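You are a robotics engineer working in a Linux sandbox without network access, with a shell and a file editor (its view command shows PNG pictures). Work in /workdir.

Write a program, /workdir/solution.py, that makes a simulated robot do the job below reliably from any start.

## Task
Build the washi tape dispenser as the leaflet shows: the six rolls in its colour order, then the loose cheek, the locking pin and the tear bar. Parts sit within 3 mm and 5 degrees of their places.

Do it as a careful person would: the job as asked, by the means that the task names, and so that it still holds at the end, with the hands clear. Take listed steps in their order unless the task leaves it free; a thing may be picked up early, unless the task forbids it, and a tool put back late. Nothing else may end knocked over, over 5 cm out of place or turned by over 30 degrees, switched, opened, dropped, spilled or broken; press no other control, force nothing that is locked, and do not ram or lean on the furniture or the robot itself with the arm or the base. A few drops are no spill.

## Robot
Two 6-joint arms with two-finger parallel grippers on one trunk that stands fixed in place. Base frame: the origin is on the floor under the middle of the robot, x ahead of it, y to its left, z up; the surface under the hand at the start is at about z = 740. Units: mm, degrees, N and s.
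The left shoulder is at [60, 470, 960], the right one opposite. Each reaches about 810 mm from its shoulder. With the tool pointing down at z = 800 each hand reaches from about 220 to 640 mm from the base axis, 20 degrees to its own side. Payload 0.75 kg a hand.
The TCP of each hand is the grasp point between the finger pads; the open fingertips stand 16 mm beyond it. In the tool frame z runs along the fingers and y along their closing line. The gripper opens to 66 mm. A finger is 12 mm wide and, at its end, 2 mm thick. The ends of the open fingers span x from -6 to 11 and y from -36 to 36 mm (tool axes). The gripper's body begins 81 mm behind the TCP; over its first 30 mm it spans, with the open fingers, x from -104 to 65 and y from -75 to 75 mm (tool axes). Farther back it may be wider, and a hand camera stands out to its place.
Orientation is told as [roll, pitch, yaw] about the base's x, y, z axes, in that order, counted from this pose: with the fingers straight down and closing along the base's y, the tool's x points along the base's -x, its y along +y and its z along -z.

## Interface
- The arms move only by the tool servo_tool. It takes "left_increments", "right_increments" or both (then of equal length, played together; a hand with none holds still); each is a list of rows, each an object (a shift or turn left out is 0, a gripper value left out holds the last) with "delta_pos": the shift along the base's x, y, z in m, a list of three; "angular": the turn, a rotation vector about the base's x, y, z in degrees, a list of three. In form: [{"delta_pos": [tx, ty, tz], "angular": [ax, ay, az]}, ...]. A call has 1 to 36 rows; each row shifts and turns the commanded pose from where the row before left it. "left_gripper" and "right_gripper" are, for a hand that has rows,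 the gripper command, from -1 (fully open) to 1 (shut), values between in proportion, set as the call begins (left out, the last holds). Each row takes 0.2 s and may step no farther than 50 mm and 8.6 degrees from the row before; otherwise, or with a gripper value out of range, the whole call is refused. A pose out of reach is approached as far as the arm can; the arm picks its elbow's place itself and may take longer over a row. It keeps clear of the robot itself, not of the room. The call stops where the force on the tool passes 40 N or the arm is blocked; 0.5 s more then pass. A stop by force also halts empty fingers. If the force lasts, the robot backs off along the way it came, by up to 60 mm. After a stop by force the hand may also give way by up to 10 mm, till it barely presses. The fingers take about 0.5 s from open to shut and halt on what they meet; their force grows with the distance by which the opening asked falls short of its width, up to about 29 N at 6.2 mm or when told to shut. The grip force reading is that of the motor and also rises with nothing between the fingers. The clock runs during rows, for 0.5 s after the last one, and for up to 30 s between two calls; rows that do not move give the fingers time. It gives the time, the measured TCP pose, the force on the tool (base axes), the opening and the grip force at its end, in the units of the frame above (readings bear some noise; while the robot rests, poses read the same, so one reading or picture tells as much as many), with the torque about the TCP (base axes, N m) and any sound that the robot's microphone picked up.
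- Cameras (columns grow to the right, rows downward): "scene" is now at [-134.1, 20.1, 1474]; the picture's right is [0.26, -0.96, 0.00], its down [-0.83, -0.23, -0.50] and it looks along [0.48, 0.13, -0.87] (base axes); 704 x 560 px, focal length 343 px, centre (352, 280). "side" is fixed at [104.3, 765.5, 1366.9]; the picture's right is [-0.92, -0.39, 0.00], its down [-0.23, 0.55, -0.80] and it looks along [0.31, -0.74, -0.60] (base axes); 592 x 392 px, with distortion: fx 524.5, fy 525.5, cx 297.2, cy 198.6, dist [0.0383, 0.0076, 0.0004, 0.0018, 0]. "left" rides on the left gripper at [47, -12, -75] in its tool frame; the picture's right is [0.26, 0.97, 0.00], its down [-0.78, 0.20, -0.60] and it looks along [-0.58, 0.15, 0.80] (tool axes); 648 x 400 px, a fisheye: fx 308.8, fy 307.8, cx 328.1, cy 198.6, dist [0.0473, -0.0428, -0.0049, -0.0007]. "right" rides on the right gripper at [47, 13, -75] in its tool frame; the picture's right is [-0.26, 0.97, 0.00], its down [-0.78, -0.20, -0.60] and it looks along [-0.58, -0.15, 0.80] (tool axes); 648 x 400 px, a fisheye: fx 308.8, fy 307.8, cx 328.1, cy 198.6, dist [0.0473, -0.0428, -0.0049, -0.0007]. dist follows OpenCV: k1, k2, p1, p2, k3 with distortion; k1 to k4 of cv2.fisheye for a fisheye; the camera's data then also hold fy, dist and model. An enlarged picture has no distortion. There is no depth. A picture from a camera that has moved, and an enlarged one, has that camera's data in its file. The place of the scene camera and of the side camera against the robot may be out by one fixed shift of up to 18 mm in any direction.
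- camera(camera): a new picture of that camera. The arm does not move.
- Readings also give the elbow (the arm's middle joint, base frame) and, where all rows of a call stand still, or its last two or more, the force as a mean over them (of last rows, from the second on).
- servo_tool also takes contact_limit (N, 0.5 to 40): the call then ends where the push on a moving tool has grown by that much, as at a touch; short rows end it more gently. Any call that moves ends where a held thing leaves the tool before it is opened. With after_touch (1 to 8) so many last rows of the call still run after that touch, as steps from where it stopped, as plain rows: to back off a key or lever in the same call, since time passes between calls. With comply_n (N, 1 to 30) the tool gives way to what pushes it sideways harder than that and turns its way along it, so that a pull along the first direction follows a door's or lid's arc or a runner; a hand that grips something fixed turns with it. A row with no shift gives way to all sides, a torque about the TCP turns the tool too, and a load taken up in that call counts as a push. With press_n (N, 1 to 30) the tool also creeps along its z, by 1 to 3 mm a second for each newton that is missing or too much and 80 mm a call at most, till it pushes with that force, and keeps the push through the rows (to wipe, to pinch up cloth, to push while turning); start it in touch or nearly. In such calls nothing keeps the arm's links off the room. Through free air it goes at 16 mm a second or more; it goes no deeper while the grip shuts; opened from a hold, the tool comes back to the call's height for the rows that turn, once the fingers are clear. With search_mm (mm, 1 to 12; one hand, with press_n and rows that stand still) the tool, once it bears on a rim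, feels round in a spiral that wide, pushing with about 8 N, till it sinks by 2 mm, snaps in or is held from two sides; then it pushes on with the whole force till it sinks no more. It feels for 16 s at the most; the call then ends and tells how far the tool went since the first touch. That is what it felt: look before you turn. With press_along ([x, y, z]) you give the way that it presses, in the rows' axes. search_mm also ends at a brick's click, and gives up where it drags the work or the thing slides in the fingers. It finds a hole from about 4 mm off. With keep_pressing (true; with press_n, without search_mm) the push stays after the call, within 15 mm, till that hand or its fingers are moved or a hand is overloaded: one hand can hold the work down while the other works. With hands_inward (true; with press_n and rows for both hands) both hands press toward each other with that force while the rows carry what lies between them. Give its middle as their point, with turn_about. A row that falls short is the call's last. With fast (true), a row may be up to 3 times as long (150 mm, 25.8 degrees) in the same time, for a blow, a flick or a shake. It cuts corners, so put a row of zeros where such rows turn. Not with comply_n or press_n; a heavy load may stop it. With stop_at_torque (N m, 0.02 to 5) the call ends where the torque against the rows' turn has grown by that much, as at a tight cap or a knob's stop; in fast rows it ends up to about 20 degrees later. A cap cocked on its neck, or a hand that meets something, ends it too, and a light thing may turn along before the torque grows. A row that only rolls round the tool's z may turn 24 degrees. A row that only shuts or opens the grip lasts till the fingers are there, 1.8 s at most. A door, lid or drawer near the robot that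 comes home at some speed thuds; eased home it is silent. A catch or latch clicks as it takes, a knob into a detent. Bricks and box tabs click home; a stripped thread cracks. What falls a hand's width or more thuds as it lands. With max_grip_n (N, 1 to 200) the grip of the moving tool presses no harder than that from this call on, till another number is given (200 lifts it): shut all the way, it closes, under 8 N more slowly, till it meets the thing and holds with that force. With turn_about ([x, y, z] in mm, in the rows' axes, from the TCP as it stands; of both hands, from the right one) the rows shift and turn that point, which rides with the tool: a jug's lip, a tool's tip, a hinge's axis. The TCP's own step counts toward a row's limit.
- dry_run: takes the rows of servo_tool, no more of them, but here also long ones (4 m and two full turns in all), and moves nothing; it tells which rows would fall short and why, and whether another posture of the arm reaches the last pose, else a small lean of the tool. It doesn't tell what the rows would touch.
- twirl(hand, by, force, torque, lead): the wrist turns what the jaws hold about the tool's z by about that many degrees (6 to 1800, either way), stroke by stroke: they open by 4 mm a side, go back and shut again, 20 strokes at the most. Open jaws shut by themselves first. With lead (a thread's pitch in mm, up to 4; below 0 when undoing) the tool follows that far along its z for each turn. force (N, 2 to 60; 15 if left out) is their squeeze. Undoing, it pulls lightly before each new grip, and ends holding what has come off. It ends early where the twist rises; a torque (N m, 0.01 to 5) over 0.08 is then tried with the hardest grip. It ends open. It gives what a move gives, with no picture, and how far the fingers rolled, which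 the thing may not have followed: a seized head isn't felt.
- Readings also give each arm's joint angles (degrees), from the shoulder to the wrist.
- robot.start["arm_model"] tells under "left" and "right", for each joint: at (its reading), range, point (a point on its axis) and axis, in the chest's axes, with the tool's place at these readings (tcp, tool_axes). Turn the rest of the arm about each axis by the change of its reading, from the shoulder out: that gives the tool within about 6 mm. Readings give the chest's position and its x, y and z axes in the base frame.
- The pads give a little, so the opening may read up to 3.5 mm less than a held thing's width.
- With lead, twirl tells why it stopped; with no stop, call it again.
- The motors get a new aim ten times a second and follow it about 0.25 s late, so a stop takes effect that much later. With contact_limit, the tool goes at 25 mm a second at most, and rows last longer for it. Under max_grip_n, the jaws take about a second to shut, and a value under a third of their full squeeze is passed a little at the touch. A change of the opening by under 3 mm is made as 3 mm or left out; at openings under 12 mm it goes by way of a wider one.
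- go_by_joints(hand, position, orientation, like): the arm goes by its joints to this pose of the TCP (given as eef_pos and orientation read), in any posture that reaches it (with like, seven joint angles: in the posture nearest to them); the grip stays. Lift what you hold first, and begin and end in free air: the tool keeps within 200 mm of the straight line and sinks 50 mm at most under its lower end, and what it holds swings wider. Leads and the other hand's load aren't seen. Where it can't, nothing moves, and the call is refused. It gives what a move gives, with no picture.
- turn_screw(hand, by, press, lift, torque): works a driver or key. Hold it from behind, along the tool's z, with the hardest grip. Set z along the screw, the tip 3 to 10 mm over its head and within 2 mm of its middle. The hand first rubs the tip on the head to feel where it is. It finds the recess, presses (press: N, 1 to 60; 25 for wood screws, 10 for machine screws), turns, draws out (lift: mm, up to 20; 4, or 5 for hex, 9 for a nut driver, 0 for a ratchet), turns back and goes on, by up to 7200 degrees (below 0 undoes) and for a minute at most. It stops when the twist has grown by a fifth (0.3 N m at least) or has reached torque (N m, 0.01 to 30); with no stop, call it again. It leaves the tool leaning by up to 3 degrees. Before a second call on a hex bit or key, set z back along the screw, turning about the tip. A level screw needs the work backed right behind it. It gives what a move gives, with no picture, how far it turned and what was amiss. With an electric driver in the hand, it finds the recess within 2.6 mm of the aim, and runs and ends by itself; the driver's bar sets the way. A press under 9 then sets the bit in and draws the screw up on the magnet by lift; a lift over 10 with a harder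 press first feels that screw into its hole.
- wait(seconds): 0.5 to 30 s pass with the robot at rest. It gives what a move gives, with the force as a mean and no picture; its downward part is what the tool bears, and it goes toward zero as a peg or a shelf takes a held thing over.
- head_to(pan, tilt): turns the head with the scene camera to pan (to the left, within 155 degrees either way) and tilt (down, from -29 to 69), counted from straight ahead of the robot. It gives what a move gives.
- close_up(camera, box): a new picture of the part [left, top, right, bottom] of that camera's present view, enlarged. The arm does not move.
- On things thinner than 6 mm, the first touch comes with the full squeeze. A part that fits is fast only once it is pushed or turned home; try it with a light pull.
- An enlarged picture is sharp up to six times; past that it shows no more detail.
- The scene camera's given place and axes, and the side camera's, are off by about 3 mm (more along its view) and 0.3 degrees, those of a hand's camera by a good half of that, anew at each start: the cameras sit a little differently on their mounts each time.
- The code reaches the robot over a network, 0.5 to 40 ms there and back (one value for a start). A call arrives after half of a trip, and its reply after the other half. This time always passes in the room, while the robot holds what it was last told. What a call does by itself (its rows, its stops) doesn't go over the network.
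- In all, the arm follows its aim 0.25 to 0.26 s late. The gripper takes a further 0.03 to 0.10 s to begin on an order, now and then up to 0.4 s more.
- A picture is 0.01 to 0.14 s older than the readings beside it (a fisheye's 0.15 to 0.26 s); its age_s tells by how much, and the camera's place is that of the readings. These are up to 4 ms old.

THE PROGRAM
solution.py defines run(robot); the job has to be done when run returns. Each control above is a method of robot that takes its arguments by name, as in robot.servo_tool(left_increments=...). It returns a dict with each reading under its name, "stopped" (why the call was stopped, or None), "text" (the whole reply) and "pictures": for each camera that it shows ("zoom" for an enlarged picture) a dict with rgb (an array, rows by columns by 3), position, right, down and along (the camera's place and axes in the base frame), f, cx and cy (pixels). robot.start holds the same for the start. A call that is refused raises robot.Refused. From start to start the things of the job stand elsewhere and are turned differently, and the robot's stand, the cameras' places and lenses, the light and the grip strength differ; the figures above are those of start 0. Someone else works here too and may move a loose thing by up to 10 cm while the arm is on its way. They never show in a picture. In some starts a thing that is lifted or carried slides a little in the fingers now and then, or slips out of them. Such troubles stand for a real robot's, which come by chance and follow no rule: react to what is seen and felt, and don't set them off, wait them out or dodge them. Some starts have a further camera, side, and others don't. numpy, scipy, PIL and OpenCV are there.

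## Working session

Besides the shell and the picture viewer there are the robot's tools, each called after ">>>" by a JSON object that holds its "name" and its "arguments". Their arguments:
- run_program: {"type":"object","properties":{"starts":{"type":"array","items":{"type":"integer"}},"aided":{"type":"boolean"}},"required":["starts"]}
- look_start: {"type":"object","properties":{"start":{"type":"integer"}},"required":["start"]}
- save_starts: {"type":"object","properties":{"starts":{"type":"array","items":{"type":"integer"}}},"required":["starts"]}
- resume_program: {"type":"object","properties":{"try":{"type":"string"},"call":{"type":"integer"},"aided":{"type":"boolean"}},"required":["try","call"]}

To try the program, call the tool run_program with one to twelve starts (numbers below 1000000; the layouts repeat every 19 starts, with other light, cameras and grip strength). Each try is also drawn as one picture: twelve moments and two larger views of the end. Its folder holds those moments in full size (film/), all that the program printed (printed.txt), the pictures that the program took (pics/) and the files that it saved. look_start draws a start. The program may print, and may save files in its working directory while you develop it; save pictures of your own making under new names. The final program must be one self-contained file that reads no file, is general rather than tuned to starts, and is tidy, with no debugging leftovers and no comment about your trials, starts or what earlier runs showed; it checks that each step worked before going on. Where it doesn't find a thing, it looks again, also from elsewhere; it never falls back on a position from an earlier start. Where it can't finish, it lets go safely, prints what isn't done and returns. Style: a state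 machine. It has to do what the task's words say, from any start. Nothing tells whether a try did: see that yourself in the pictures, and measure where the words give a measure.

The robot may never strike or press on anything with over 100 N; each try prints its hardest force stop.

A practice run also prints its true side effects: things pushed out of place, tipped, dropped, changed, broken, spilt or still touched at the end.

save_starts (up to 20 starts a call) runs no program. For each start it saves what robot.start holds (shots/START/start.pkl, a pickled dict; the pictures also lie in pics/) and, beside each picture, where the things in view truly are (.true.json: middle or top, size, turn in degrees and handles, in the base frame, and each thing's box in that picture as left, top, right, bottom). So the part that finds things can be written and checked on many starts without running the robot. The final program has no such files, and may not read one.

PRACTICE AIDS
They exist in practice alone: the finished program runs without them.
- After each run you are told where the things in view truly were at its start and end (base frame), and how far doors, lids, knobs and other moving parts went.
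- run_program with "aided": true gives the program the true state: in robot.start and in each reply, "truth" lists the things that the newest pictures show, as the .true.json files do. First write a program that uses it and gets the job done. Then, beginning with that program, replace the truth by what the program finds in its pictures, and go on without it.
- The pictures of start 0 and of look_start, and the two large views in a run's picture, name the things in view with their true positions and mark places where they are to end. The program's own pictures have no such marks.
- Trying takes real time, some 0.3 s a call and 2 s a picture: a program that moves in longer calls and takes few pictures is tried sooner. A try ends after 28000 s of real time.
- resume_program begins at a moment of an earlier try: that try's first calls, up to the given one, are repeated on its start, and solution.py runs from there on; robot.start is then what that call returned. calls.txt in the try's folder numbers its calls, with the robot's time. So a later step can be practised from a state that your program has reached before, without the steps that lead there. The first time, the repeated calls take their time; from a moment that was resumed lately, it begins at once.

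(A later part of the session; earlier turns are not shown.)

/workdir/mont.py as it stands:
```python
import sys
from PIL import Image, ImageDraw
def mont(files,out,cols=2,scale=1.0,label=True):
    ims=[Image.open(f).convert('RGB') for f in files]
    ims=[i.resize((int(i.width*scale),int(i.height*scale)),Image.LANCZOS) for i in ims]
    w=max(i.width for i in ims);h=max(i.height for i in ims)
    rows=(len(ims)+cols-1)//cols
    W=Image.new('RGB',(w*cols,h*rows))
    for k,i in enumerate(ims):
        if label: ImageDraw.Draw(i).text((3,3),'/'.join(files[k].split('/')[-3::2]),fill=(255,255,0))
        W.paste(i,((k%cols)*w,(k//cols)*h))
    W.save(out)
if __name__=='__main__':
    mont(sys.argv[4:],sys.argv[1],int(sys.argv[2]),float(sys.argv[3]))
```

>>> {"name": "run_program", "arguments": {"starts": [0], "aided": true}}

```text
start 0: the program ran to its end; ended at 48 s after 41 calls; force stops 0; side effects: none; picture: runs/005_start0/film.png
truly, at the start (base frame, mm): dispenser stand middle [383.0, -12.0, 782.0], turned 162.0 degrees; washi roll middle [288.0, -195.0, 767.0], turned -67.0 degrees; washi roll middle [380.0, 260.0, 767.0], turned -74.0 degrees; washi roll middle [350.0, 366.0, 767.0], turned -74.0 degrees; washi roll middle [309.0, -246.0, 767.0], turned -67.0 degrees; washi roll middle [365.0, 313.0, 767.0], turned -74.0 degrees; washi roll middle [267.0, -144.0, 767.0], turned -67.0 degrees; loose cheek middle [549.0, -203.0, 776.0], turned -105.0 degrees; locking pin middle [532.0, 168.0, 790.0], turned -76.0 degrees; tear bar middle [507.0, 263.0, 776.0], turned -76.0 degrees; roll rest middle [288.0, -195.0, 745.0], turned -67.0 degrees; roll rest middle [365.0, 313.0, 745.0], turned -74.0 degrees; parts block middle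 [513.0, 241.0, 753.0], turned -76.0 degrees; leaflet middle [729.0, 47.0, 873.0], turned -83.0 degrees
truly, at the end (base frame, mm): dispenser stand middle [383.0, -5.0, 782.0], turned 158.0 degrees; washi roll middle [288.0, -195.0, 767.0], turned -67.0 degrees; washi roll middle [380.0, 260.0, 767.0], turned -74.0 degrees; washi roll middle [350.0, 366.0, 767.0], turned -74.0 degrees; washi roll middle [309.0, -246.0, 767.0], turned -67.0 degrees; washi roll middle [365.0, 313.0, 767.0], turned -74.0 degrees; washi roll middle [267.0, -144.0, 767.0], turned -67.0 degrees; loose cheek middle [549.0, -203.0, 776.0], turned -105.0 degrees; locking pin middle [532.0, 168.0, 790.0], turned -76.0 degrees; tear bar middle [507.0, 263.0, 776.0], turned -76.0 degrees; parts block middle [513.0, 241.0, 753.0], turned -76.0 degrees; roll rest middle [365.0, 313.0, 745.0], turned -74.0 degrees; roll rest middle [288.0, -195.0, 745.0], turned -67.0 degrees; leaflet middle [729.0, 47.0, 873.0], turned -83.0 degrees
.8659]
 10.6 [301.7, 151.4, 945.1] [-31.4, -2.8, 90.6] [1.9, -5.3, -0.2] 66.0 0.0 [67.2, 5.6, 0.0, 111.6, -36.0, 57.9, 175.3]
  zoom scene [275, 148, 414, 259] (560, 704, 3) 1731.8 389.8 665.9 [ 0.4824  0.1324 -0.8659]
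 14.4 [301.7, 149.4, 957.3] [12.7, -45.4, -0.2] [-0.4, 0.6, 1.3] 23.4 0.0 [74.2, 11.3, 0.0, 108.3, -50.2, 71.3, 101.1]
  zoom scene [271, 155, 412, 268] (560, 704, 3) 1701.2 404.0 619.5 [ 0.4824  0.1324 -0.8659]
 18.5 [370.8, 8.2, 899.1] [13.6, 0.7, -15.0] [0.6, 0.6, 0.1] 66.0 0.1 [59.3, 62.9, 0.0, 17.6, -9.7, 109.4, 41.8]
  zoom left [174, 0, 474, 300] (648, 648, 3) 524.5 334.7 443.2 [ 0.6389  0.1734 -0.7495]
 21.2 [371.6, 9.1, 824.3] [13.0, -0.1, -15.4] [2.0, -2.7, 1.2] 66.0 0.2 [59.3, 59.7, 0.0, 38.2, -9.4, 91.2, 44.4]
grip 23.4 [368.8, 6.3, 826.2] [12.7, 0.0, -15.5] [-5.2, 7.0, 2.9] 0.0 22.3 [59.6, 59.7, 0.0, 37.7, -9.1, 91.4, 44.5]
  zoom scene [374, 199, 481, 285] (560, 704, 3) 2235.3 -139.6 527.4 [ 0.4825  0.1324 -0.8658]
drag 25.6 [359.7, 33.2, 802.5] [15.2, 1.3, -3.7] [5.7, -10.1, -2.1] 0.0 22.0 [58.4, 57.2, 0.0, 47.7, -7.7, 88.3, 55.7]
drag 27.7 [352.0, 52.9, 805.3] [15.5, 0.4, 8.3] [4.4, -7.8, -1.7] 0.0 21.7 [57.3, 52.4, 0.0, 56.6, -5.9, 85.3, 66.8]
drag 29.9 [344.6, 72.5, 806.3] [15.4, -0.3, 20.1] [4.9, -7.0, -2.9] 0.0 22.2 [56.0, 48.3, 0.0, 64.5, -3.9, 82.2, 77.1]
drag 32.0 [336.4, 92.7, 808.5] [15.3, -0.7, 32.4] [4.7, -6.1, -2.3] 0.0 22.1 [54.4, 44.1, 0.0, 72.3, -1.5, 78.9, 87.3]
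lift 33.6 [336.9, 93.5, 814.4] [15.3, -0.7, 32.5] [1.4, -0.8, -2.9] 0.0 22.0 [54.3, 43.4, 0.0, 72.2, -1.5, 79.6, 87.3]
lift 35.1 [336.8, 94.1, 821.7] [15.4, -0.7, 32.5] [0.2, 0.6, -2.6] 0.0 21.6 [54.3, 42.7, 0.0, 72.1, -1.5, 80.5, 87.3]
lift 36.7 [336.9, 93.6, 828.6] [15.5, -0.7, 32.6] [0.8, 0.0, -2.5] 0.0 22.4 [54.3, 42.2, 0.0, 71.5, -1.5, 81.7, 87.3]
lift 38.2 [337.3, 92.9, 837.9] [15.4, -0.7, 32.6] [0.0, -0.5, -3.1] 0.0 21.7 [54.3, 41.6, 0.0, 70.9, -1.5, 83.0, 87.3]
lift 39.8 [337.5, 92.7, 845.6] [15.5, -0.7, 32.6] [0.4, 0.1, -2.6] 0.0 21.3 [54.3, 41.0, 0.0, 70.3, -1.4, 84.1, 87.3]
lift 41.3 [337.2, 93.2, 853.6] [15.5, -0.7, 32.6] [-0.1, -1.0, -2.6] 0.0 21.8 [54.3, 40.3, 0.0, 70.0, -1.4, 85.1, 87.3]
  zoom scene [337, 185, 452, 277] (560, 704, 3) 2089.5 93.3 578.3 [ 0.4824  0.1324 -0.8659]
[{'name': 'dispenser stand', 'centre': [383.0, -5.0, 782.0], 'size': [175.0, 98.0, 84.0], 'yaw': 158.0, 'tilt': 0, 'foot_top_z': [740.0, 824.0]}]
down 44.5 [340.9, 88.0, 827.8] [13.0, -0.8, 32.6] [-0.8, 0.6, 2.0] 0.0 21.6 [54.3, 41.8, 0.0, 72.1, -1.4, 79.1, 87.3]
```

```bash
cd /workdir; head -20 runs/005_start0/printed.txt; ls runs/005_start0/pics/*.png | xargs -n1 basename | tr '\n' ' '
```

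```text
  zoom left [174, 50, 474, 350] (648, 648, 3) 563.0 334.3 320.3 [ 0.5627  0.1674 -0.8095]
  zoom left [0, 0, 648, 400] (648, 648, 3) 151.1 323.8 323.8 [ 0.5629  0.1672 -0.8095]
  zoom left [224, 0, 424, 200] (648, 648, 3) 829.8 338.1 643.8 [ 0.5629  0.1672 -0.8094]
  zoom left [224, 0, 424, 100] (648, 648, 3) 835.0 338.2 785.7 [ 0.5629  0.1672 -0.8094]
  zoom left [274, 100, 374, 300] (648, 648, 3) 957.4 337.3 318.9 [ 0.563   0.1671 -0.8094]
  zoom left [300, 170, 356, 226] (648, 648, 3) 2417.3 324.9 328.7 [ 0.563   0.1671 -0.8094]
 5.6 [298.7, 152.4, 946.7] [0.7, 0.4, 0.0] [-1.4, 1.8, -1.5] 66.0 0.1 [53.1, 11.0, 0.0, 97.8, -0.1, 72.0, 53.1]
  zoom scene [276, 140, 416, 252] (560, 704, 3) 1716.4 382.0 700.0 [ 0.4825  0.1324 -0.8659]
 8.8 [298.3, 151.7, 952.5] [0.0, -1.6, 89.6] [-3.2, 3.5, -0.5] 66.0 0.1 [53.7, 11.0, 0.0, 96.6, -1.0, 73.5, 143.5]
  zoom scene [276, 140, 416, 252] (560, 704, 3) 1716.4 382.0 700.0 [ 0.4824  0.1324 -0.8659]
 10.6 [301.7, 151.4, 945.1] [-31.4, -2.8, 90.6] [1.9, -5.3, -0.2] 66.0 0.0 [67.2, 5.6, 0.0, 111.6, -36.0, 57.9, 175.3]
  zoom scene [275, 148, 414, 259] (560, 704, 3) 1731.8 389.8 665.9 [ 0.4824  0.1324 -0.8659]
 14.4 [301.7, 149.4, 957.3] [12.7, -45.4, -0.2] [-0.4, 0.6, 1.3] 23.4 0.0 [74.2, 11.3, 0.0, 108.3, -50.2, 71.3, 101.1]
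  zoom scene [271, 155, 412, 268] (560, 704, 3) 1701.2 404.0 619.5 [ 0.4824  0.1324 -0.8659]
 18.5 [370.8, 8.2, 899.1] [13.6, 0.7, -15.0] [0.6, 0.6, 0.1] 66.0 0.1 [59.3, 62.9, 0.0, 17.6, -9.7, 109.4, 41.8]
  zoom left [174, 0, 474, 300] (648, 648, 3) 524.5 334.7 443.2 [ 0.6389  0.1734 -0.7495]
 21.2 [371.6, 9.1, 824.3] [13.0, -0.1, -15.4] [2.0, -2.7, 1.2] 66.0 0.2 [59.3, 59.7, 0.0, 38.2, -9.4, 91.2, 44.4]
grip 23.4 [368.8, 6.3, 826.2] [12.7, 0.0, -15.5] [-5.2, 7.0, 2.9] 0.0 22.3 [59.6, 59.7, 0.0, 37.7, -9.1, 91.4, 44.5]
  zoom scene [374, 199, 481, 285] (560, 704, 3) 2235.3 -139.6 527.4 [ 0.4825  0.1324 -0.8658]
drag 25.6 [359.7, 33.2, 802.5] [15.2, 1.3, -3.7] [5.7, -10.1, -2.1] 0.0 22.0 [58.4, 57.2, 0.0, 47.7, -7.7, 88.3, 55.7]
000_left.png 000_right.png 000_scene.png 000_side.png 003_zoom.png 004_zoom.png 005_zoom.png 006_zoom.png 007_zoom.png 008_zoom.png 009_left.png 012_zoom.png 014_zoom.png 016_zoom.png 019_zoom.png 023_left.png 024_zoom.png 026_left.png 029_left.png 030_zoom.png 044_zoom.png 045_scene.png 
```

```bash
cd /workdir/runs/005_start0/pics; python3 /workdir/mont.py /workdir/pics/a.png 3 0.95 012_zoom.png 014_zoom.png 016_zoom.png 019_zoom.png 030_zoom.png 024_zoom.png 003_zoom.png 004_zoom.png 029_left.png
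```

```text
(no output)
```

View /workdir/pics/a.png

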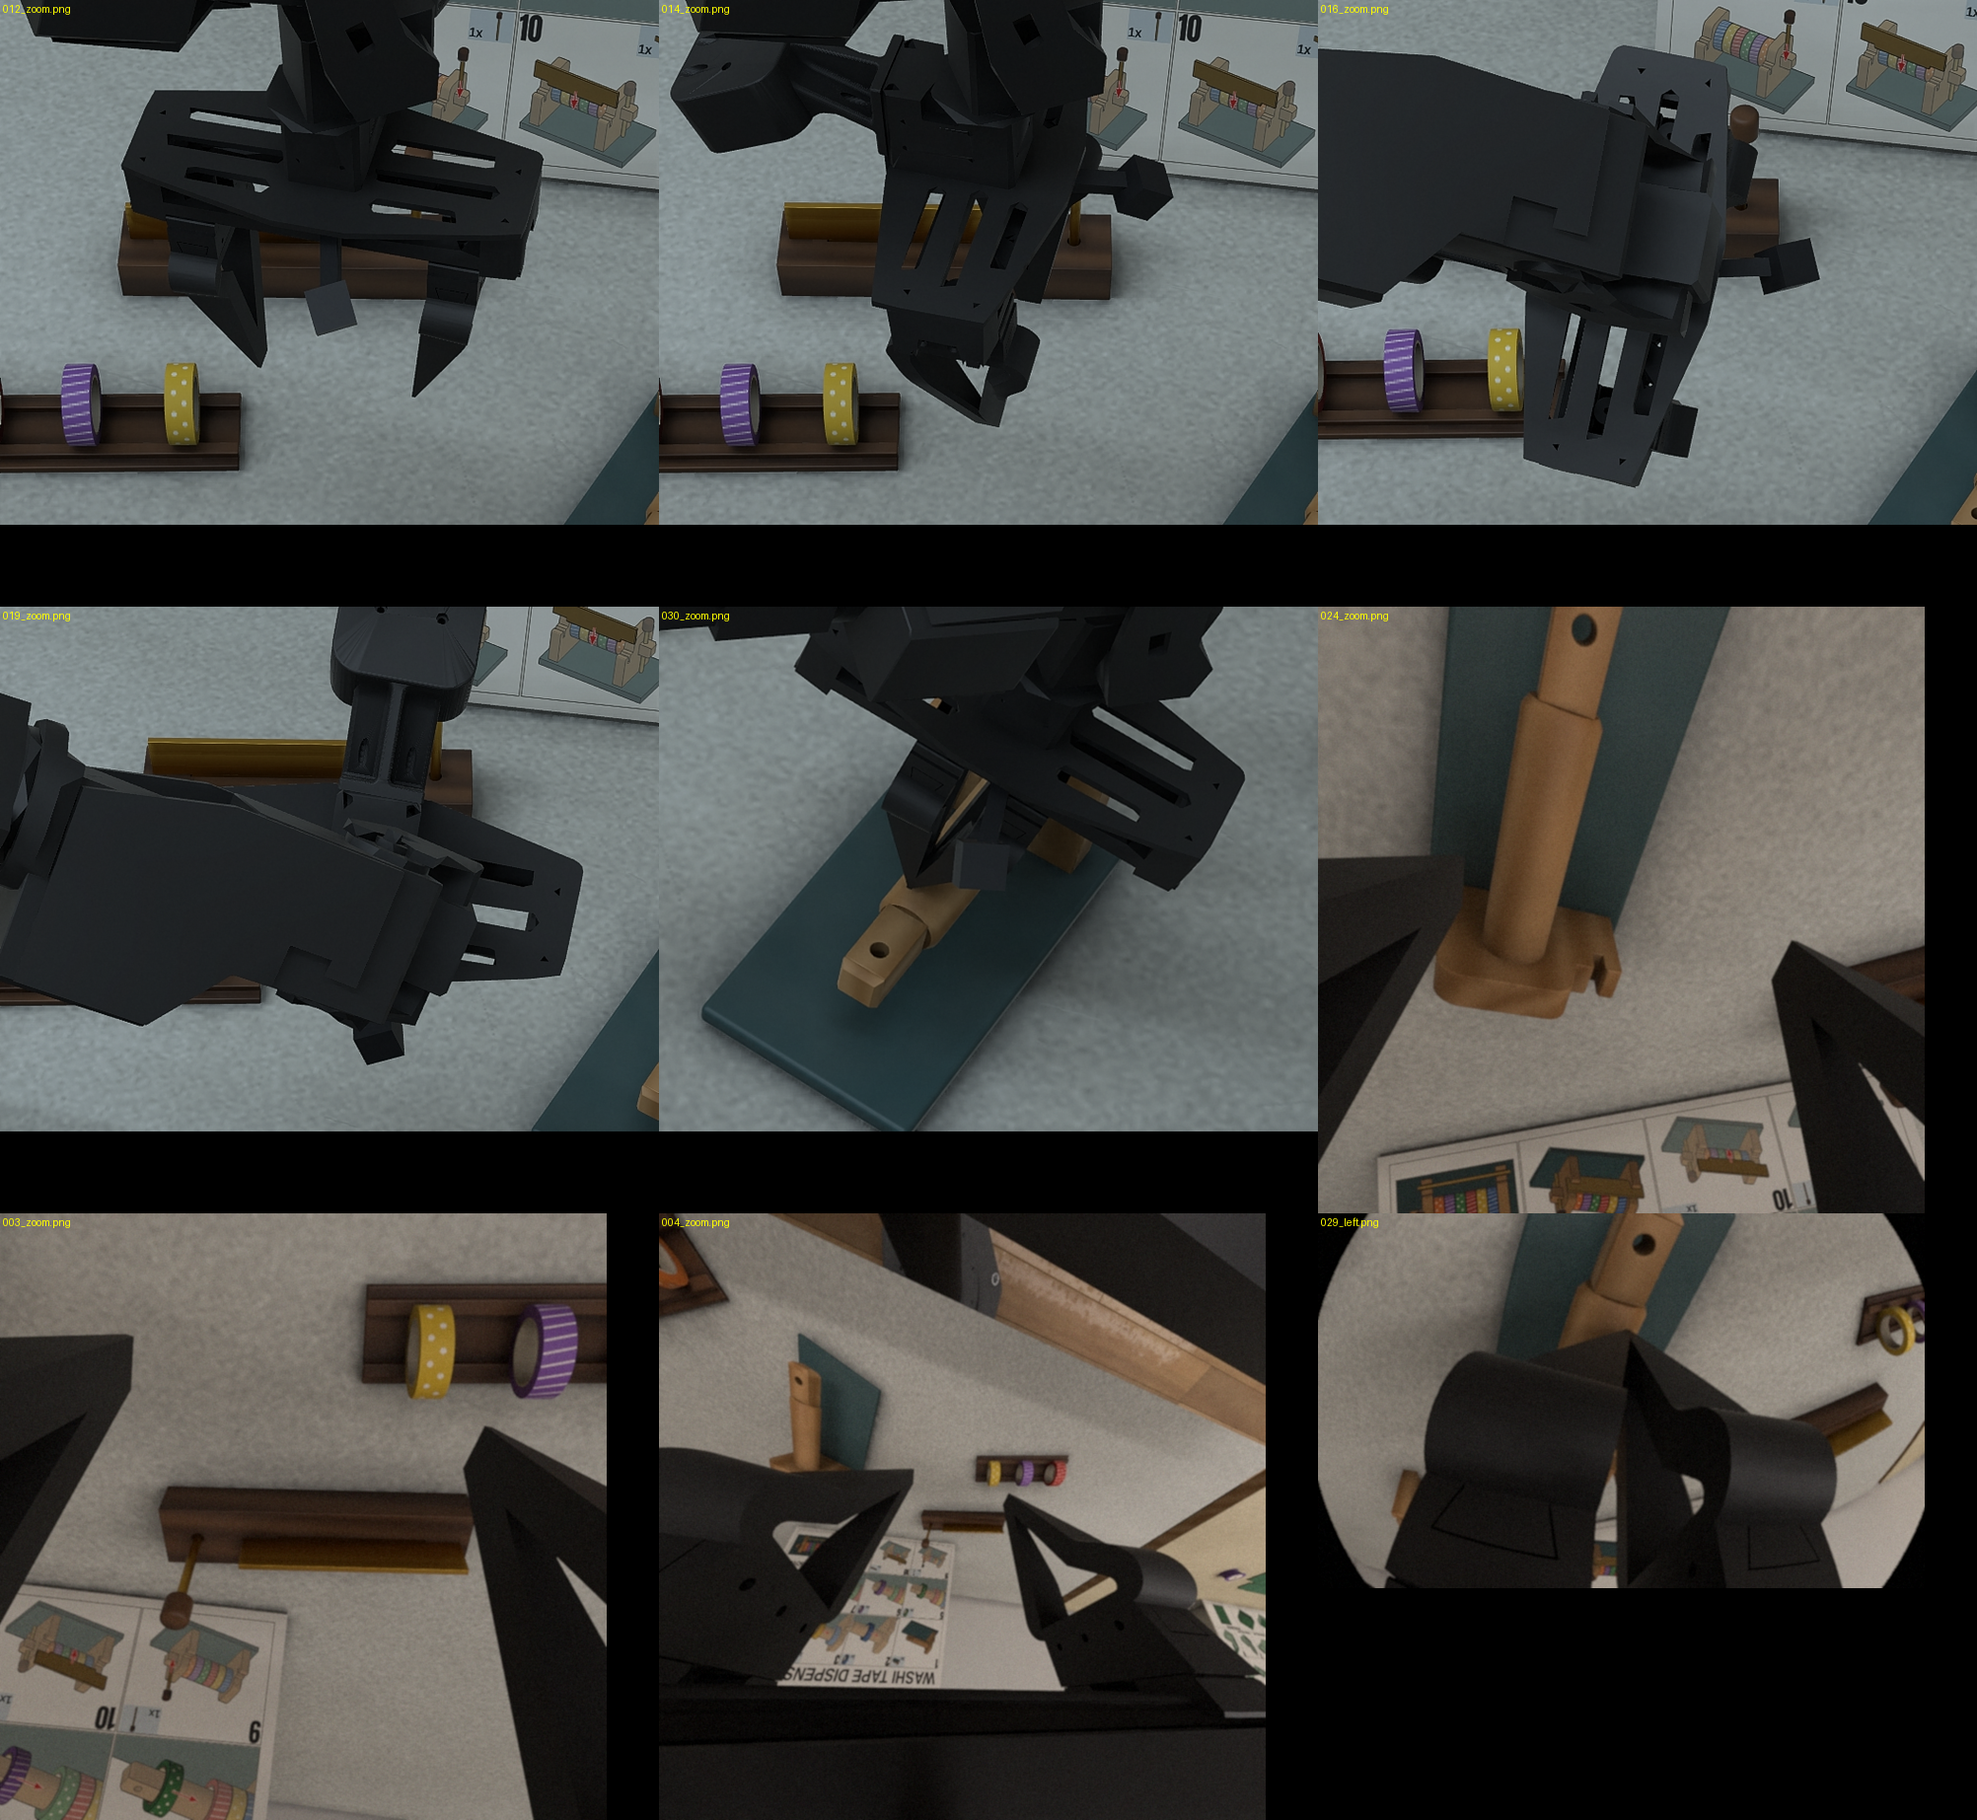

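```bash
cd /workdir; cat > t1.py <<'E'
import pickle,numpy as np
from scipy.spatial.transform import Rotation as Rot
np.set_printoptions(precision=3,suppress=True,linewidth=150)
for st in (0,14):
  s=pickle.load(open(f'shots/{st}/start.pkl','rb'))
  for h in('left','right'):
    m=s['arm_model'][h]
    P=np.array(m['point']+[m['tcp']]);A=np.array(m['axis']);T=np.array(m['tool_axes'])
    for j in range(7):
        if j==2: continue
        R=Rot.from_rotvec(-np.radians(m['at'][j])*A[j]/np.linalg.norm(A[j])).as_matrix()
        P[j+1:]=(P[j+1:]-P[j])@R.T+P[j];A[j+1:]=A[j+1:]@R.T;T=T@R.T
    print(h,m['range']);print(np.c_[P[:7],A],P[7]);print(T)
E
python3 t1.py | head -52
```

```text
left [[-175.0, 175.0], [-104.0, 70.0], [0.0, 0.0], [2.0, 178.0], [-175.0, 175.0], [-105.0, 126.0], [-175.0, 175.0]]
[[ 60.    470.    -48.      0.      0.     -1.   ]
 [ 60.    470.      0.      0.      1.      0.   ]
 [ 60.    470.      0.      0.      0.      0.   ]
 [119.538 469.997 299.997   0.      1.      0.   ]
 [119.56  470.045 499.987   0.     -0.     -1.   ]
 [119.52  470.031 600.011   0.      1.     -0.   ]
 [119.516 470.036 704.718   0.     -0.     -1.   ]] [119.486 470.018 799.723]
[[ 1.    -0.001  0.001]
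 [ 0.001  1.    -0.   ]
 [-0.001  0.     1.   ]]
right [[-175.0, 175.0], [-104.0, 70.0], [0.0, 0.0], [2.0, 178.0], [-175.0, 175.0], [-105.0, 126.0], [-175.0, 175.0]]
[[  60.    -470.     -48.1      0.       0.       1.   ]
 [  60.    -470.       0.       0.       1.       0.   ]
 [  60.    -470.       0.       0.       0.       0.   ]
 [ 119.594 -470.009  300.051    0.       1.      -0.   ]
 [ 119.694 -470.023  500.018   -0.       0.       1.   ]
 [ 119.696 -469.991  599.967    0.       1.      -0.   ]
 [ 119.596 -470.005  704.675    0.       0.       1.   ]] [ 119.585 -470.038  799.683]
[[ 1.     0.001  0.001]
 [-0.001  1.    -0.   ]
 [-0.001  0.     1.   ]]
left [[-175.0, 175.0], [-104.0, 70.0], [0.0, 0.0], [2.0, 178.0], [-175.0, 175.0], [-105.0, 126.0], [-175.0, 175.0]]
[[ 60.    470.    -48.1     0.      0.     -1.   ]
 [ 60.    470.      0.      0.      1.      0.   ]
 [ 60.    470.      0.      0.      0.      0.   ]
 [119.554 470.03  300.03    0.      1.      0.   ]
 [119.533 469.961 500.052   0.     -0.     -1.   ]
 [119.573 469.997 600.054   0.      1.     -0.   ]
 [119.611 470.015 704.764  -0.     -0.     -1.   ]] [119.505 469.963 799.772]
[[ 1.    -0.001  0.001]
 [ 0.001  1.    -0.   ]
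 [-0.001  0.     1.   ]]
right [[-175.0, 175.0], [-104.0, 70.0], [0.0, 0.0], [2.0, 178.0], [-175.0, 175.0], [-105.0, 126.0], [-175.0, 175.0]]
[[  60.    -470.     -48.       0.       0.       1.   ]
 [  60.    -470.      -0.       0.       1.       0.   ]
 [  60.    -470.      -0.       0.       0.       0.   ]
 [ 119.551 -469.984  299.966    0.       1.       0.   ]
 [ 119.504 -470.025  499.957   -0.       0.       1.   ]
 [ 119.536 -470.009  599.93     0.       1.      -0.   ]
 [ 119.499 -469.91   704.602   -0.       0.       1.   ]] [ 119.476 -469.911  799.668]
[[ 1.     0.001  0.001]
 [-0.001  1.    -0.   ]
 [-0.001  0.     1.   ]]
```

```bash
cd /workdir; cat > kin.py <<'E'
import numpy as np, pickle
from scipy.spatial.transform import Rotation as Rot
R0=np.diag([-1.,1,-1])
def unit(v): v=np.array(v,float); return v/np.linalg.norm(v)
def Rz(a): return Rot.from_euler('z',a,degrees=True).as_matrix()
def Ry(a): return Rot.from_euler('y',a,degrees=True).as_matrix()
def Rx(a): return Rot.from_euler('x',a,degrees=True).as_matrix()
def rpy(o): return Rot.from_euler('xyz',o,degrees=True).as_matrix()@R0
def pose(R,p):
    T=np.eye(4);T[:3,:3]=R;T[:3,3]=p;return T
class Kin:
    def __init__(s,h):
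        s.sg=np.array([-1,1,1,-1,1,-1.]) if h=='left' else np.ones(6)
        s.sh=np.array([60,470 if h=='left' else -470,960.])
    def chain(s,q):
        q=q*s.sg
        R=Rz(q[0])@Ry(q[1]);e=s.sh+R@[59.55,0,300]
        R=R@Ry(q[2]);w=e+R@[0,0,300]
        R=R@Rz(q[3])@Ry(q[4])@Rz(q[5])
        return e,w,pose(R,w+R@[0,0,199.7])
    def fk(s,q): return s.chain(q)[2]
    def ik(s,T):
        R=T[:3,:3];w=T[:3,3]-R[:,2]*199.7-s.sh
        a=np.hypot(59.55,300);d=np.linalg.norm(w)
        if d>a+299.9: return None
        q0=np.degrees(np.arctan2(w[1],w[0]));off=np.degrees(np.arctan2(59.55,300))
        el=np.degrees(np.arccos((d*d-a*a-9e4)/(600*a)))
        q1=np.degrees(np.arctan2(np.hypot(w[0],w[1]),w[2])-np.arccos((a*a+d*d-9e4)/(2*a*d)))-off
        q2=el+off
        M=(Rz(q0)@Ry(q1+q2)).T@R
        return np.r_[q0,q1,q2,Rot.from_matrix(M).as_euler('ZYZ',degrees=True)]*s.sg
class J:
    def __init__(s,robot):
        s.r=robot;s.last=robot.start;s.k={h:Kin(h) for h in('left','right')}
        s.c={h:s.k[h].ik(s.T(h)) for h in s.k}
    def T(s,h): return pose(rpy(s.last[h+'_orientation']),s.last[h+'_eef_pos'])
    def q(s,h):
        from scipy.optimize import least_squares
        q=np.delete(np.array(s.last[h+'_joint angles']),2);T=s.T(h);el=np.array(s.last[h+'_elbow'])
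        def f(x):
            e,w,F=s.k[h].chain(x)
            return np.r_[x-q,F[:3,3]-T[:3,3],Rot.from_matrix(F[:3,:3]@T[:3,:3].T).as_rotvec(degrees=True),e-el]
        r=least_squares(f,q);s.res=np.abs(r.fun).max();return r.x
    def rows(s,h,Ts):
        A=s.k[h].fk(s.c[h]);out=[]
        for B in Ts:
            out.append({'delta_pos':list((B[:3,3]-A[:3,3])/1000),'angular':list(Rot.from_matrix(B[:3,:3]@A[:3,:3].T).as_rotvec(degrees=True))});A=B
        s.c[h]=s.k[h].ik(A)
        return out
    def toq(s,h,q,n=1,still=0,grip=None,**k):
        c=s.c[h];Ts=[s.k[h].fk(c+(q-c)*min(1,(i+1)/n)) for i in range(n+still)]
        a={h+'_increments':s.rows(h,Ts)}
        if grip is not None: a[h+'_gripper']=grip
        s.last=s.r.servo_tool(**a,**k)
        if s.last['stopped']: print('STOP',s.last['stopped'])
    def to(s,h,p,R,n=None,**k):
        q=s.k[h].ik(pose(R,p))
        assert q is not None and abs(q[5])<172 and q[1]<69 and q[4]<124,(p,q)
        if n is None: n=int(max(1,np.ceil(np.linalg.norm(s.k[h].fk(s.c[h])[:3,3]-p)/25),np.ceil(np.abs(q-s.c[h]).sum()/8)))
        while n>30:
            s.toq(h,s.c[h]+(q-s.c[h])*30/n,30);n-=30
        s.toq(h,q,n,**k)
    def show(s,h,tag=''):
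        r=s.last
        print(tag,r['t'],r[h+'_eef_pos'],r[h+'_orientation'],r[h+'_ft_force'],r[h+'_gripper_width'],r[h+'_grip_force'],(s.c[h]-s.q(h)).round(2))
    def shot(s,cam,box):
        r=s.r.close_up(camera=cam,box=box);s.truth=r.get('truth');return r['pictures']['zoom']
def zbox(p,c,r):
    d=np.array(c)-p['position']
    z=d@p['along'];u=p['cx']+p['f']*(d@p['right'])/z;v=p['cy']+p['f']*(d@p['down'])/z
    s=r*p['f']/z
    return [int(u-s),int(v-s*0.8),int(u+s),int(v+s*0.8)]
E
cat kin.py > solution.py; cat >> solution.py <<'E'
def run(robot):
    np.set_printoptions(precision=2,suppress=True,linewidth=150)
    b=J(robot);log=[]
    for h,sg in(('left',1),('right',-1)):
        print(h,b.c[h],b.q(h),b.res)
        for p in ([350,100*sg,900],[300,300*sg,880]):
            b.to(h,p,R0);c0=b.c[h].copy()
            print('at',p,c0)
            for d,n,still in [(2,2,0),(2,1,0),(2,1,5),(-2,4,0),(-2,1,0),(-2,1,5)]+[(x,1,0) for x in np.arange(-1.75,0.3,0.25)]+[(0.25,1,5)]:
                b.toq(h,c0+d*np.array([1,1,-1,1,1,1]),n,still)
                q=b.q(h)
                print(d,n,still,b.last['t'],(q-c0)*np.array([1,1,-1,1,1,1]),round(b.res,2))
        b.to(h,[300,400*sg,950],R0)
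E
```

```text
(no output)
```

>>> {"name": "run_program", "arguments": {"starts": [0,5]}}

```text
start 0: the program ran to its end; ended at 80 s after 70 calls; force stops 0; side effects: none; picture: runs/006_start0/film.png
truly, at the start (base frame, mm): dispenser stand middle [383.0, -12.0, 782.0], turned 162.0 degrees; washi roll middle [288.0, -195.0, 767.0], turned -67.0 degrees; washi roll middle [380.0, 260.0, 767.0], turned -74.0 degrees; washi roll middle [350.0, 366.0, 767.0], turned -74.0 degrees; washi roll middle [309.0, -246.0, 767.0], turned -67.0 degrees; washi roll middle [365.0, 313.0, 767.0], turned -74.0 degrees; washi roll middle [267.0, -144.0, 767.0], turned -67.0 degrees; loose cheek middle [549.0, -203.0, 776.0], turned -105.0 degrees; locking pin middle [532.0, 168.0, 790.0], turned -76.0 degrees; tear bar middle [507.0, 263.0, 776.0], turned -76.0 degrees; roll rest middle [288.0, -195.0, 745.0], turned -67.0 degrees; roll rest middle [365.0, 313.0, 745.0], turned -74.0 degrees; parts block middle [513.0, 241.0, 753.0], turned -76.0 degrees; leaflet middle [729.0, 47.0, 873.0], turned -83.0 degrees
truly, at the end (base frame, mm): dispenser stand middle [383.0, -12.0, 782.0], turned 162.0 degrees; washi roll middle [288.0, -195.0, 767.0], turned -67.0 degrees; washi roll middle [380.0, 260.0, 767.0], turned -74.0 degrees; washi roll middle [350.0, 366.0, 767.0], turned -74.0 degrees; washi roll middle [309.0, -246.0, 767.0], turned -67.0 degrees; washi roll middle [365.0, 313.0, 767.0], turned -74.0 degrees; washi roll middle [267.0, -144.0, 767.0], turned -67.0 degrees; loose cheek middle [549.0, -203.0, 776.0], turned -105.0 degrees; locking pin middle [532.0, 168.0, 790.0], turned -76.0 degrees; tear bar middle [507.0,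 263.0, 776.0], turned -76.0 degrees; roll rest middle [365.0, 313.0, 745.0], turned -74.0 degrees; roll rest middle [288.0, -195.0, 745.0], turned -67.0 degrees; parts block middle [513.0, 241.0, 753.0], turned -76.0 degrees
0.24
-1.5 1 0 30.7 [-1.79 -2.47 -2.14 -1.27 -1.15 -2.01] 0.29
-1.25 1 0 31.4 [-1.4  -2.4  -2.03 -1.27 -1.08 -1.77] 0.27
-1.0 1 0 32.3 [-1.04 -2.41 -1.57 -0.92 -0.63 -1.25] 0.11
-0.75 1 0 33.0 [-0.82 -2.39 -1.44 -0.81 -0.48 -1.12] 0.13
-0.5 1 0 33.8 [-0.69 -2.16 -1.13 -0.51 -0.32 -0.7 ] 0.18
-0.25 1 0 34.5 [-0.21 -2.03 -1.03 -0.4  -0.24 -0.24] 0.53
0.0 1 0 35.3 [ 0.16 -1.74 -0.74 -0.28  0.13  0.11] 0.4
0.25 1 0 36.1 [ 0.23 -1.37 -0.41  0.22  0.42  0.24] 0.2
0.25 1 5 37.9 [ 0.37 -1.35 -0.24  0.19  0.74  0.32] 0.18
right [51.55 14.59 79.36 -0.14 86.71 51.56] [51.56 14.69 79.15 -0.25 86.91 51.54] 0.22017573623534759
at [350, -100, 900] [51.91 26.67 83.14  0.   70.19 51.91]
2 2 0 42.8 [2.   0.97 0.66 1.62 1.32 2.22] 0.11
2 1 0 43.5 [2.02 0.97 0.68 1.63 1.32 2.28] 0.09
2 1 5 45.2 [2.03 0.98 0.72 1.62 1.29 2.29] 0.15
-2 4 0 46.6 [-1.82 -0.87 -2.33 -2.06 -2.03 -1.78] 0.3
-2 1 0 47.4 [-1.82 -0.89 -2.36 -2.14 -2.06 -1.76] 0.34
-2 1 5 49.1 [-1.83 -0.9  -2.38 -2.17 -2.03 -1.76] 0.37
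-1.75 1 0 49.9 [-1.81 -0.9  -2.37 -1.97 -2.01 -1.79] 0.39
-1.5 1 0 50.6 [-1.75 -0.89 -2.32 -1.53 -1.73 -1.8 ] 0.37
-1.25 1 0 51.4 [-1.42 -0.97 -2.33 -1.36 -1.66 -1.67] 0.49
-1.0 1 0 52.1 [-1.14 -1.04 -2.36 -1.32 -1.74 -1.38] 0.16
-0.75 1 0 52.9 [-1.02 -0.96 -1.89 -0.72 -1.16 -0.99] 0.44
-0.5 1 0 53.6 [-0.58 -1.06 -1.89 -0.51 -1.08 -0.71] 0.3
-0.25 1 0 54.4 [-0.34 -1.   -1.5  -0.66 -0.81 -0.46] 0.38
0.0 1 0 55.1 [-0.25 -1.   -1.35 -0.07 -0.66 -0.52] 0.4
0.25 1 0 56.0 [ 0.25 -0.79 -1.02 -0.05 -0.24  0.43] 0.27
0.25 1 5 57.7 [ 0.23 -0.79 -0.95  0.11 -0.27  0.34] 0.29
at [300, -300, 880] [ 35.31  -0.87 128.02  -0.    52.85  35.31]
2 2 0 62.4 [1.49 0.45 1.29 2.32 2.31 1.47] 0.52
2 1 0 63.2 [1.52 0.46 1.33 2.36 2.3  1.52] 0.51
2 1 5 64.9 [1.57 0.47 1.38 2.41 2.31 1.54] 0.5
-2 4 0 66.3 [-2.29 -2.08 -1.72 -1.09 -1.16 -2.72] 0.33
-2 1 0 67.0 [-2.29 -2.24 -1.88 -1.17 -1.29 -2.8 ] 0.31
-2 1 5 68.8 [-2.28 -2.25 -1.92 -1.16 -1.27 -2.79] 0.3
-1.75 1 0 69.5 [-2.27 -2.25 -1.94 -1.16 -1.29 -2.79] 0.31
-1.5 1 0 70.3 [-1.98 -2.26 -1.9  -1.01 -1.07 -2.59] 0.3
-1.25 1 0 71.0 [-1.71 -2.25 -1.83 -0.88 -0.8  -1.99] 0.31
-1.0 1 0 71.8 [-1.21 -2.26 -1.68 -0.75 -0.57 -1.63] 0.36
-0.75 1 0 72.5 [-1.06 -2.25 -1.29 -0.51  0.01 -1.24] 0.47
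-0.5 1 0 73.3 [-0.78 -2.11 -1.   -0.43  0.1  -0.97] 0.23
-0.25 1 0 74.0 [-0.52 -1.84 -0.76  0.18  0.48 -0.97] 0.28
0.0 1 0 74.8 [-0.23 -1.58 -0.61  0.24  0.57 -0.8 ] 0.37
0.25 1 0 75.5 [ 0.03 -1.56 -0.48  0.52  0.57 -0.24] 0.35
0.25 1 5 77.3 [ 0.06 -1.55 -0.4   0.51  0.55 -0.23] 0.35

start 5: the program ran to its end; ended at 78 s after 70 calls; force stops 0; side effects: none; picture: runs/006_start5/film.png
truly, at the start (base frame, mm): dispenser stand middle [469.0, 38.0, 782.0], turned -15.0 degrees; washi roll middle [387.0, -257.0, 767.0], turned -93.0 degrees; washi roll middle [416.0, 270.0, 767.0], turned -54.0 degrees; washi roll middle [351.0, 359.0, 767.0], turned -54.0 degrees; washi roll middle [384.0, -312.0, 767.0], turned -93.0 degrees; washi roll middle [384.0, 314.0, 767.0], turned -54.0 degrees; washi roll middle [390.0, -202.0, 767.0], turned -93.0 degrees; loose cheek middle [578.0, -92.0, 776.0], turned -97.0 degrees; locking pin middle [631.0, 275.0, 790.0], turned -90.0 degrees; tear bar middle [630.0, 373.0, 776.0], turned -90.0 degrees; roll rest middle [387.0, -257.0, 745.0], turned -93.0 degrees; roll rest middle [384.0, 314.0, 745.0], turned -54.0 degrees
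truly, at the end (base frame, mm): dispenser stand middle [469.0, 38.0, 782.0], turned -15.0 degrees; washi roll middle [387.0, -257.0, 767.0], turned -93.0 degrees; washi roll middle [416.0, 270.0, 767.0], turned -54.0 degrees; washi roll middle [351.0, 359.0, 767.0], turned -54.0 degrees; washi roll middle [384.0, -312.0, 767.0], turned -93.0 degrees; washi roll middle [384.0, 314.0, 767.0], turned -54.0 degrees; washi roll middle [390.0, -202.0, 767.0], turned -93.0 degrees; loose cheek middle [578.0, -92.0, 776.0], turned -97.0 degrees; locking pin middle [631.0, 275.0, 790.0], turned -90.0 degrees; tear bar middle [630.0, 373.0, 776.0], turned -90.0 degrees; roll rest middle [384.0, 314.0, 745.0], turned -54.0 degrees; roll rest middle [387.0, -257.0, 745.0], turned -93.0 degrees; parts block middle [631.0, 350.0, 753.0], turned -90.0 degrees
1.5 1 0 30.1 [-1.87 -2.28 -2.17 -1.13 -1.11 -2.29] 0.28
-1.25 1 0 30.8 [-1.68 -2.28 -2.14 -0.86 -1.13 -1.88] 0.28
-1.0 1 0 31.6 [-1.43 -2.28 -1.63 -0.76 -0.56 -1.8 ] 0.28
-0.75 1 0 32.3 [-0.99 -2.4  -1.67 -0.83 -0.59 -1.3 ] 0.19
-0.5 1 0 33.1 [-0.75 -2.17 -1.2  -0.49 -0.03 -0.89] 0.46
-0.25 1 0 33.8 [-0.49 -2.14 -1.08 -0.11  0.1  -0.62] 0.49
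0.0 1 0 34.6 [-0.3  -1.83 -0.74  0.26  0.52 -0.68] 0.57
0.25 1 0 35.3 [-0.14 -1.56 -0.62  0.62  0.5  -0.31] 0.15
0.25 1 5 37.1 [-0.07 -1.55 -0.56  0.65  0.54 -0.28] 0.15
right [53.23 23.76 73.83  0.12 83.25 53.21] [53.31 23.79 73.84 -0.08 83.25 53.21] 0.31613884395187597
at [350, -100, 900] [51.91 26.67 83.14  0.   70.19 51.91]
2 2 0 41.7 [1.95 0.97 0.99 1.72 1.52 1.84] 0.15
2 1 0 42.4 [1.96 0.99 0.98 1.76 1.41 1.84] 0.1
2 1 5 44.2 [1.95 1.   0.98 1.75 1.37 1.83] 0.15
-2 4 0 45.5 [-1.94 -0.92 -2.19 -1.61 -2.04 -1.98] 0.25
-2 1 0 46.2 [-2.02 -1.08 -2.37 -1.56 -2.21 -2.08] 0.17
-2 1 5 48.0 [-2.04 -1.09 -2.42 -1.59 -2.23 -2.03] 0.21
-1.75 1 0 48.8 [-1.99 -1.09 -2.42 -1.54 -2.21 -2.02] 0.12
-1.5 1 0 49.5 [-1.63 -1.09 -2.36 -1.73 -2.07 -1.65] 0.16
-1.25 1 0 50.2 [-1.38 -1.16 -2.26 -1.34 -1.73 -1.45] 0.26
-1.0 1 0 51.0 [-1.11 -1.09 -1.75 -1.05 -1.25 -1.37] 0.31
-0.75 1 0 51.7 [-0.91 -1.17 -1.55 -0.77 -1.21 -0.88] 0.23
-0.5 1 0 52.5 [-0.72 -1.07 -1.15 -0.48 -0.75 -0.79] 0.3
-0.25 1 0 53.2 [-0.44 -1.14 -0.9  -0.15 -0.5  -0.5 ] 0.18
0.0 1 0 54.0 [-0.11 -1.11 -0.88 -0.11 -0.52 -0.35] 0.16
0.25 1 0 54.7 [ 0.13 -0.88 -0.77  0.11 -0.25  0.29] 0.41
0.25 1 5 56.5 [ 0.25 -0.8  -0.63 -0.07 -0.14  0.38] 0.21
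at [300, -300, 880] [ 35.31  -0.87 128.02  -0.    52.85  35.31]
2 2 0 61.1 [1.63 0.25 1.54 1.98 2.35 1.59] 0.38
2 1 0 61.9 [1.54 0.43 1.63 2.39 2.47 1.53] 0.43
2 1 5 63.6 [1.57 0.43 1.68 2.36 2.45 1.55] 0.46
-2 4 0 65.0 [-2.21 -2.32 -1.64 -0.83 -0.87 -2.81] 0.26
-2 1 0 65.7 [-2.25 -2.32 -1.67 -0.86 -0.86 -2.82] 0.22
-2 1 5 67.5 [-2.28 -2.33 -1.67 -0.88 -0.8  -2.83] 0.21
-1.75 1 0 68.2 [-2.23 -2.48 -1.81 -0.97 -0.99 -2.78] 0.23
-1.5 1 0 69.0 [-1.87 -2.48 -1.81 -0.98 -0.84 -2.3 ] 0.13
-1.25 1 0 69.7 [-1.61 -2.49 -1.75 -0.74 -0.81 -2.19] 0.14
-1.0 1 0 70.5 [-1.34 -2.39 -1.2  -0.76 -0.08 -1.55] 0.31
-0.75 1 0 71.2 [-0.85 -2.4  -1.09 -0.73  0.04 -1.02] 0.19
-0.5 1 0 72.0 [-0.71 -2.35 -0.83 -0.3   0.24 -0.92] 0.23
-0.25 1 0 72.7 [-0.65 -1.98 -0.44  0.09  0.67 -0.96] 0.61
0.0 1 0 73.4 [-0.3  -1.84 -0.35  0.35  0.86 -0.51] 0.58
0.25 1 0 74.2 [-0.02 -1.58 -0.12  0.41  0.99 -0.18] 0.37
0.25 1 5 75.9 [ 0.1  -1.57 -0.06  0.44  0.95 -0.09] 0.36
```

```bash
cd /workdir; cat kin.py > solution.py; cat >> solution.py <<'E'
def run(robot):
    np.set_printoptions(precision=2,suppress=True,linewidth=150)
    b=J(robot);log=[];h='left'
    def rec(tag):
        log.append((tag,b.c[h].copy(),{k:v for k,v in b.last.items() if k not in('pictures',)}))
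    for rep in range(3):
        for p in ([350,100,900],[300,300,880]):
            b.to(h,p,R0);c0=b.c[h].copy();rec('arrive')
            for d in (2,-2,2,-2):
                b.toq(h,c0+d*np.array([1,1,-1,1,1,1]),2,1);rec(d)
    for i in range(20):
        b.toq(h,c0+(2 if i%2 else -2)*np.array([1,1,-1,1,1,1]),2,1);rec('rep')
    pickle.dump(log,open('log.pkl','wb'))
    print(robot.dry_run(left_increments=[{'delta_pos':[0.5,0,0]}])['text'])
    print(robot.dry_run(left_increments=[{'delta_pos':[0.01,0,0]}]))
E
cat > t2.py <<'E'
import sys,glob
from kin import *
np.set_printoptions(precision=2,suppress=True,linewidth=190)
log=pickle.load(open(glob.glob(sys.argv[1]+'/**/log.pkl',recursive=True)[0],'rb'));k=Kin('left')
for tag,c,r in log:
    q=np.delete(np.array(r['left_joint angles']),2);e,w,F=k.chain(q);T=pose(rpy(r['left_orientation']),r['left_eef_pos'])
    print(tag,q-c,'fk-read',F[:3,3]-T[:3,3],Rot.from_matrix(F[:3,:3]@T[:3,:3].T).as_rotvec(degrees=True),e-r['left_elbow'])
E
```

```text
(no output)
```

>>> {"name": "run_program", "arguments": {"starts": [0]}}

```text
start 0: the program ran to its end; ended at 71 s after 52 calls; force stops 0; side effects: none; picture: runs/007_start0/film.png
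truly, at the start (base frame, mm): dispenser stand middle [383.0, -12.0, 782.0], turned 162.0 degrees; washi roll middle [288.0, -195.0, 767.0], turned -67.0 degrees; washi roll middle [380.0, 260.0, 767.0], turned -74.0 degrees; washi roll middle [350.0, 366.0, 767.0], turned -74.0 degrees; washi roll middle [309.0, -246.0, 767.0], turned -67.0 degrees; washi roll middle [365.0, 313.0, 767.0], turned -74.0 degrees; washi roll middle [267.0, -144.0, 767.0], turned -67.0 degrees; loose cheek middle [549.0, -203.0, 776.0], turned -105.0 degrees; locking pin middle [532.0, 168.0, 790.0], turned -76.0 degrees; tear bar middle [507.0, 263.0, 776.0], turned -76.0 degrees; roll rest middle [288.0, -195.0, 745.0], turned -67.0 degrees; roll rest middle [365.0, 313.0, 745.0], turned -74.0 degrees; parts block middle [513.0, 241.0, 753.0], turned -76.0 degrees; leaflet middle [729.0, 47.0, 873.0], turned -83.0 degrees
truly, at the end (base frame, mm): dispenser stand middle [383.0, -12.0, 782.0], turned 162.0 degrees; washi roll middle [288.0, -195.0, 767.0], turned -67.0 degrees; washi roll middle [380.0, 260.0, 767.0], turned -74.0 degrees; washi roll middle [350.0, 366.0, 767.0], turned -74.0 degrees; washi roll middle [309.0, -246.0, 767.0], turned -67.0 degrees; washi roll middle [365.0, 313.0, 767.0], turned -74.0 degrees; washi roll middle [267.0, -144.0, 767.0], turned -67.0 degrees; loose cheek middle [549.0, -203.0, 776.0], turned -105.0 degrees; locking pin middle [532.0, 168.0, 790.0], turned -76.0 degrees; tear bar middle [507.0, 263.0, 776.0], turned -76.0 degrees; roll rest middle [365.0, 313.0, 745.0], turned -74.0 degrees; parts block middle [513.0, 241.0, 753.0], turned -76.0 degrees; roll rest middle [288.0, -195.0, 745.0], turned -67.0 degrees
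left hand would fall short: row 1 (row 1: the arm is stretched; short by 175.0 mm and 0.0 degrees; no clear posture reaches the last pose from here)
{'stopped': None, 'text': 'every row is in reach', 'every row is in reach': '', 'pictures': {}}
```

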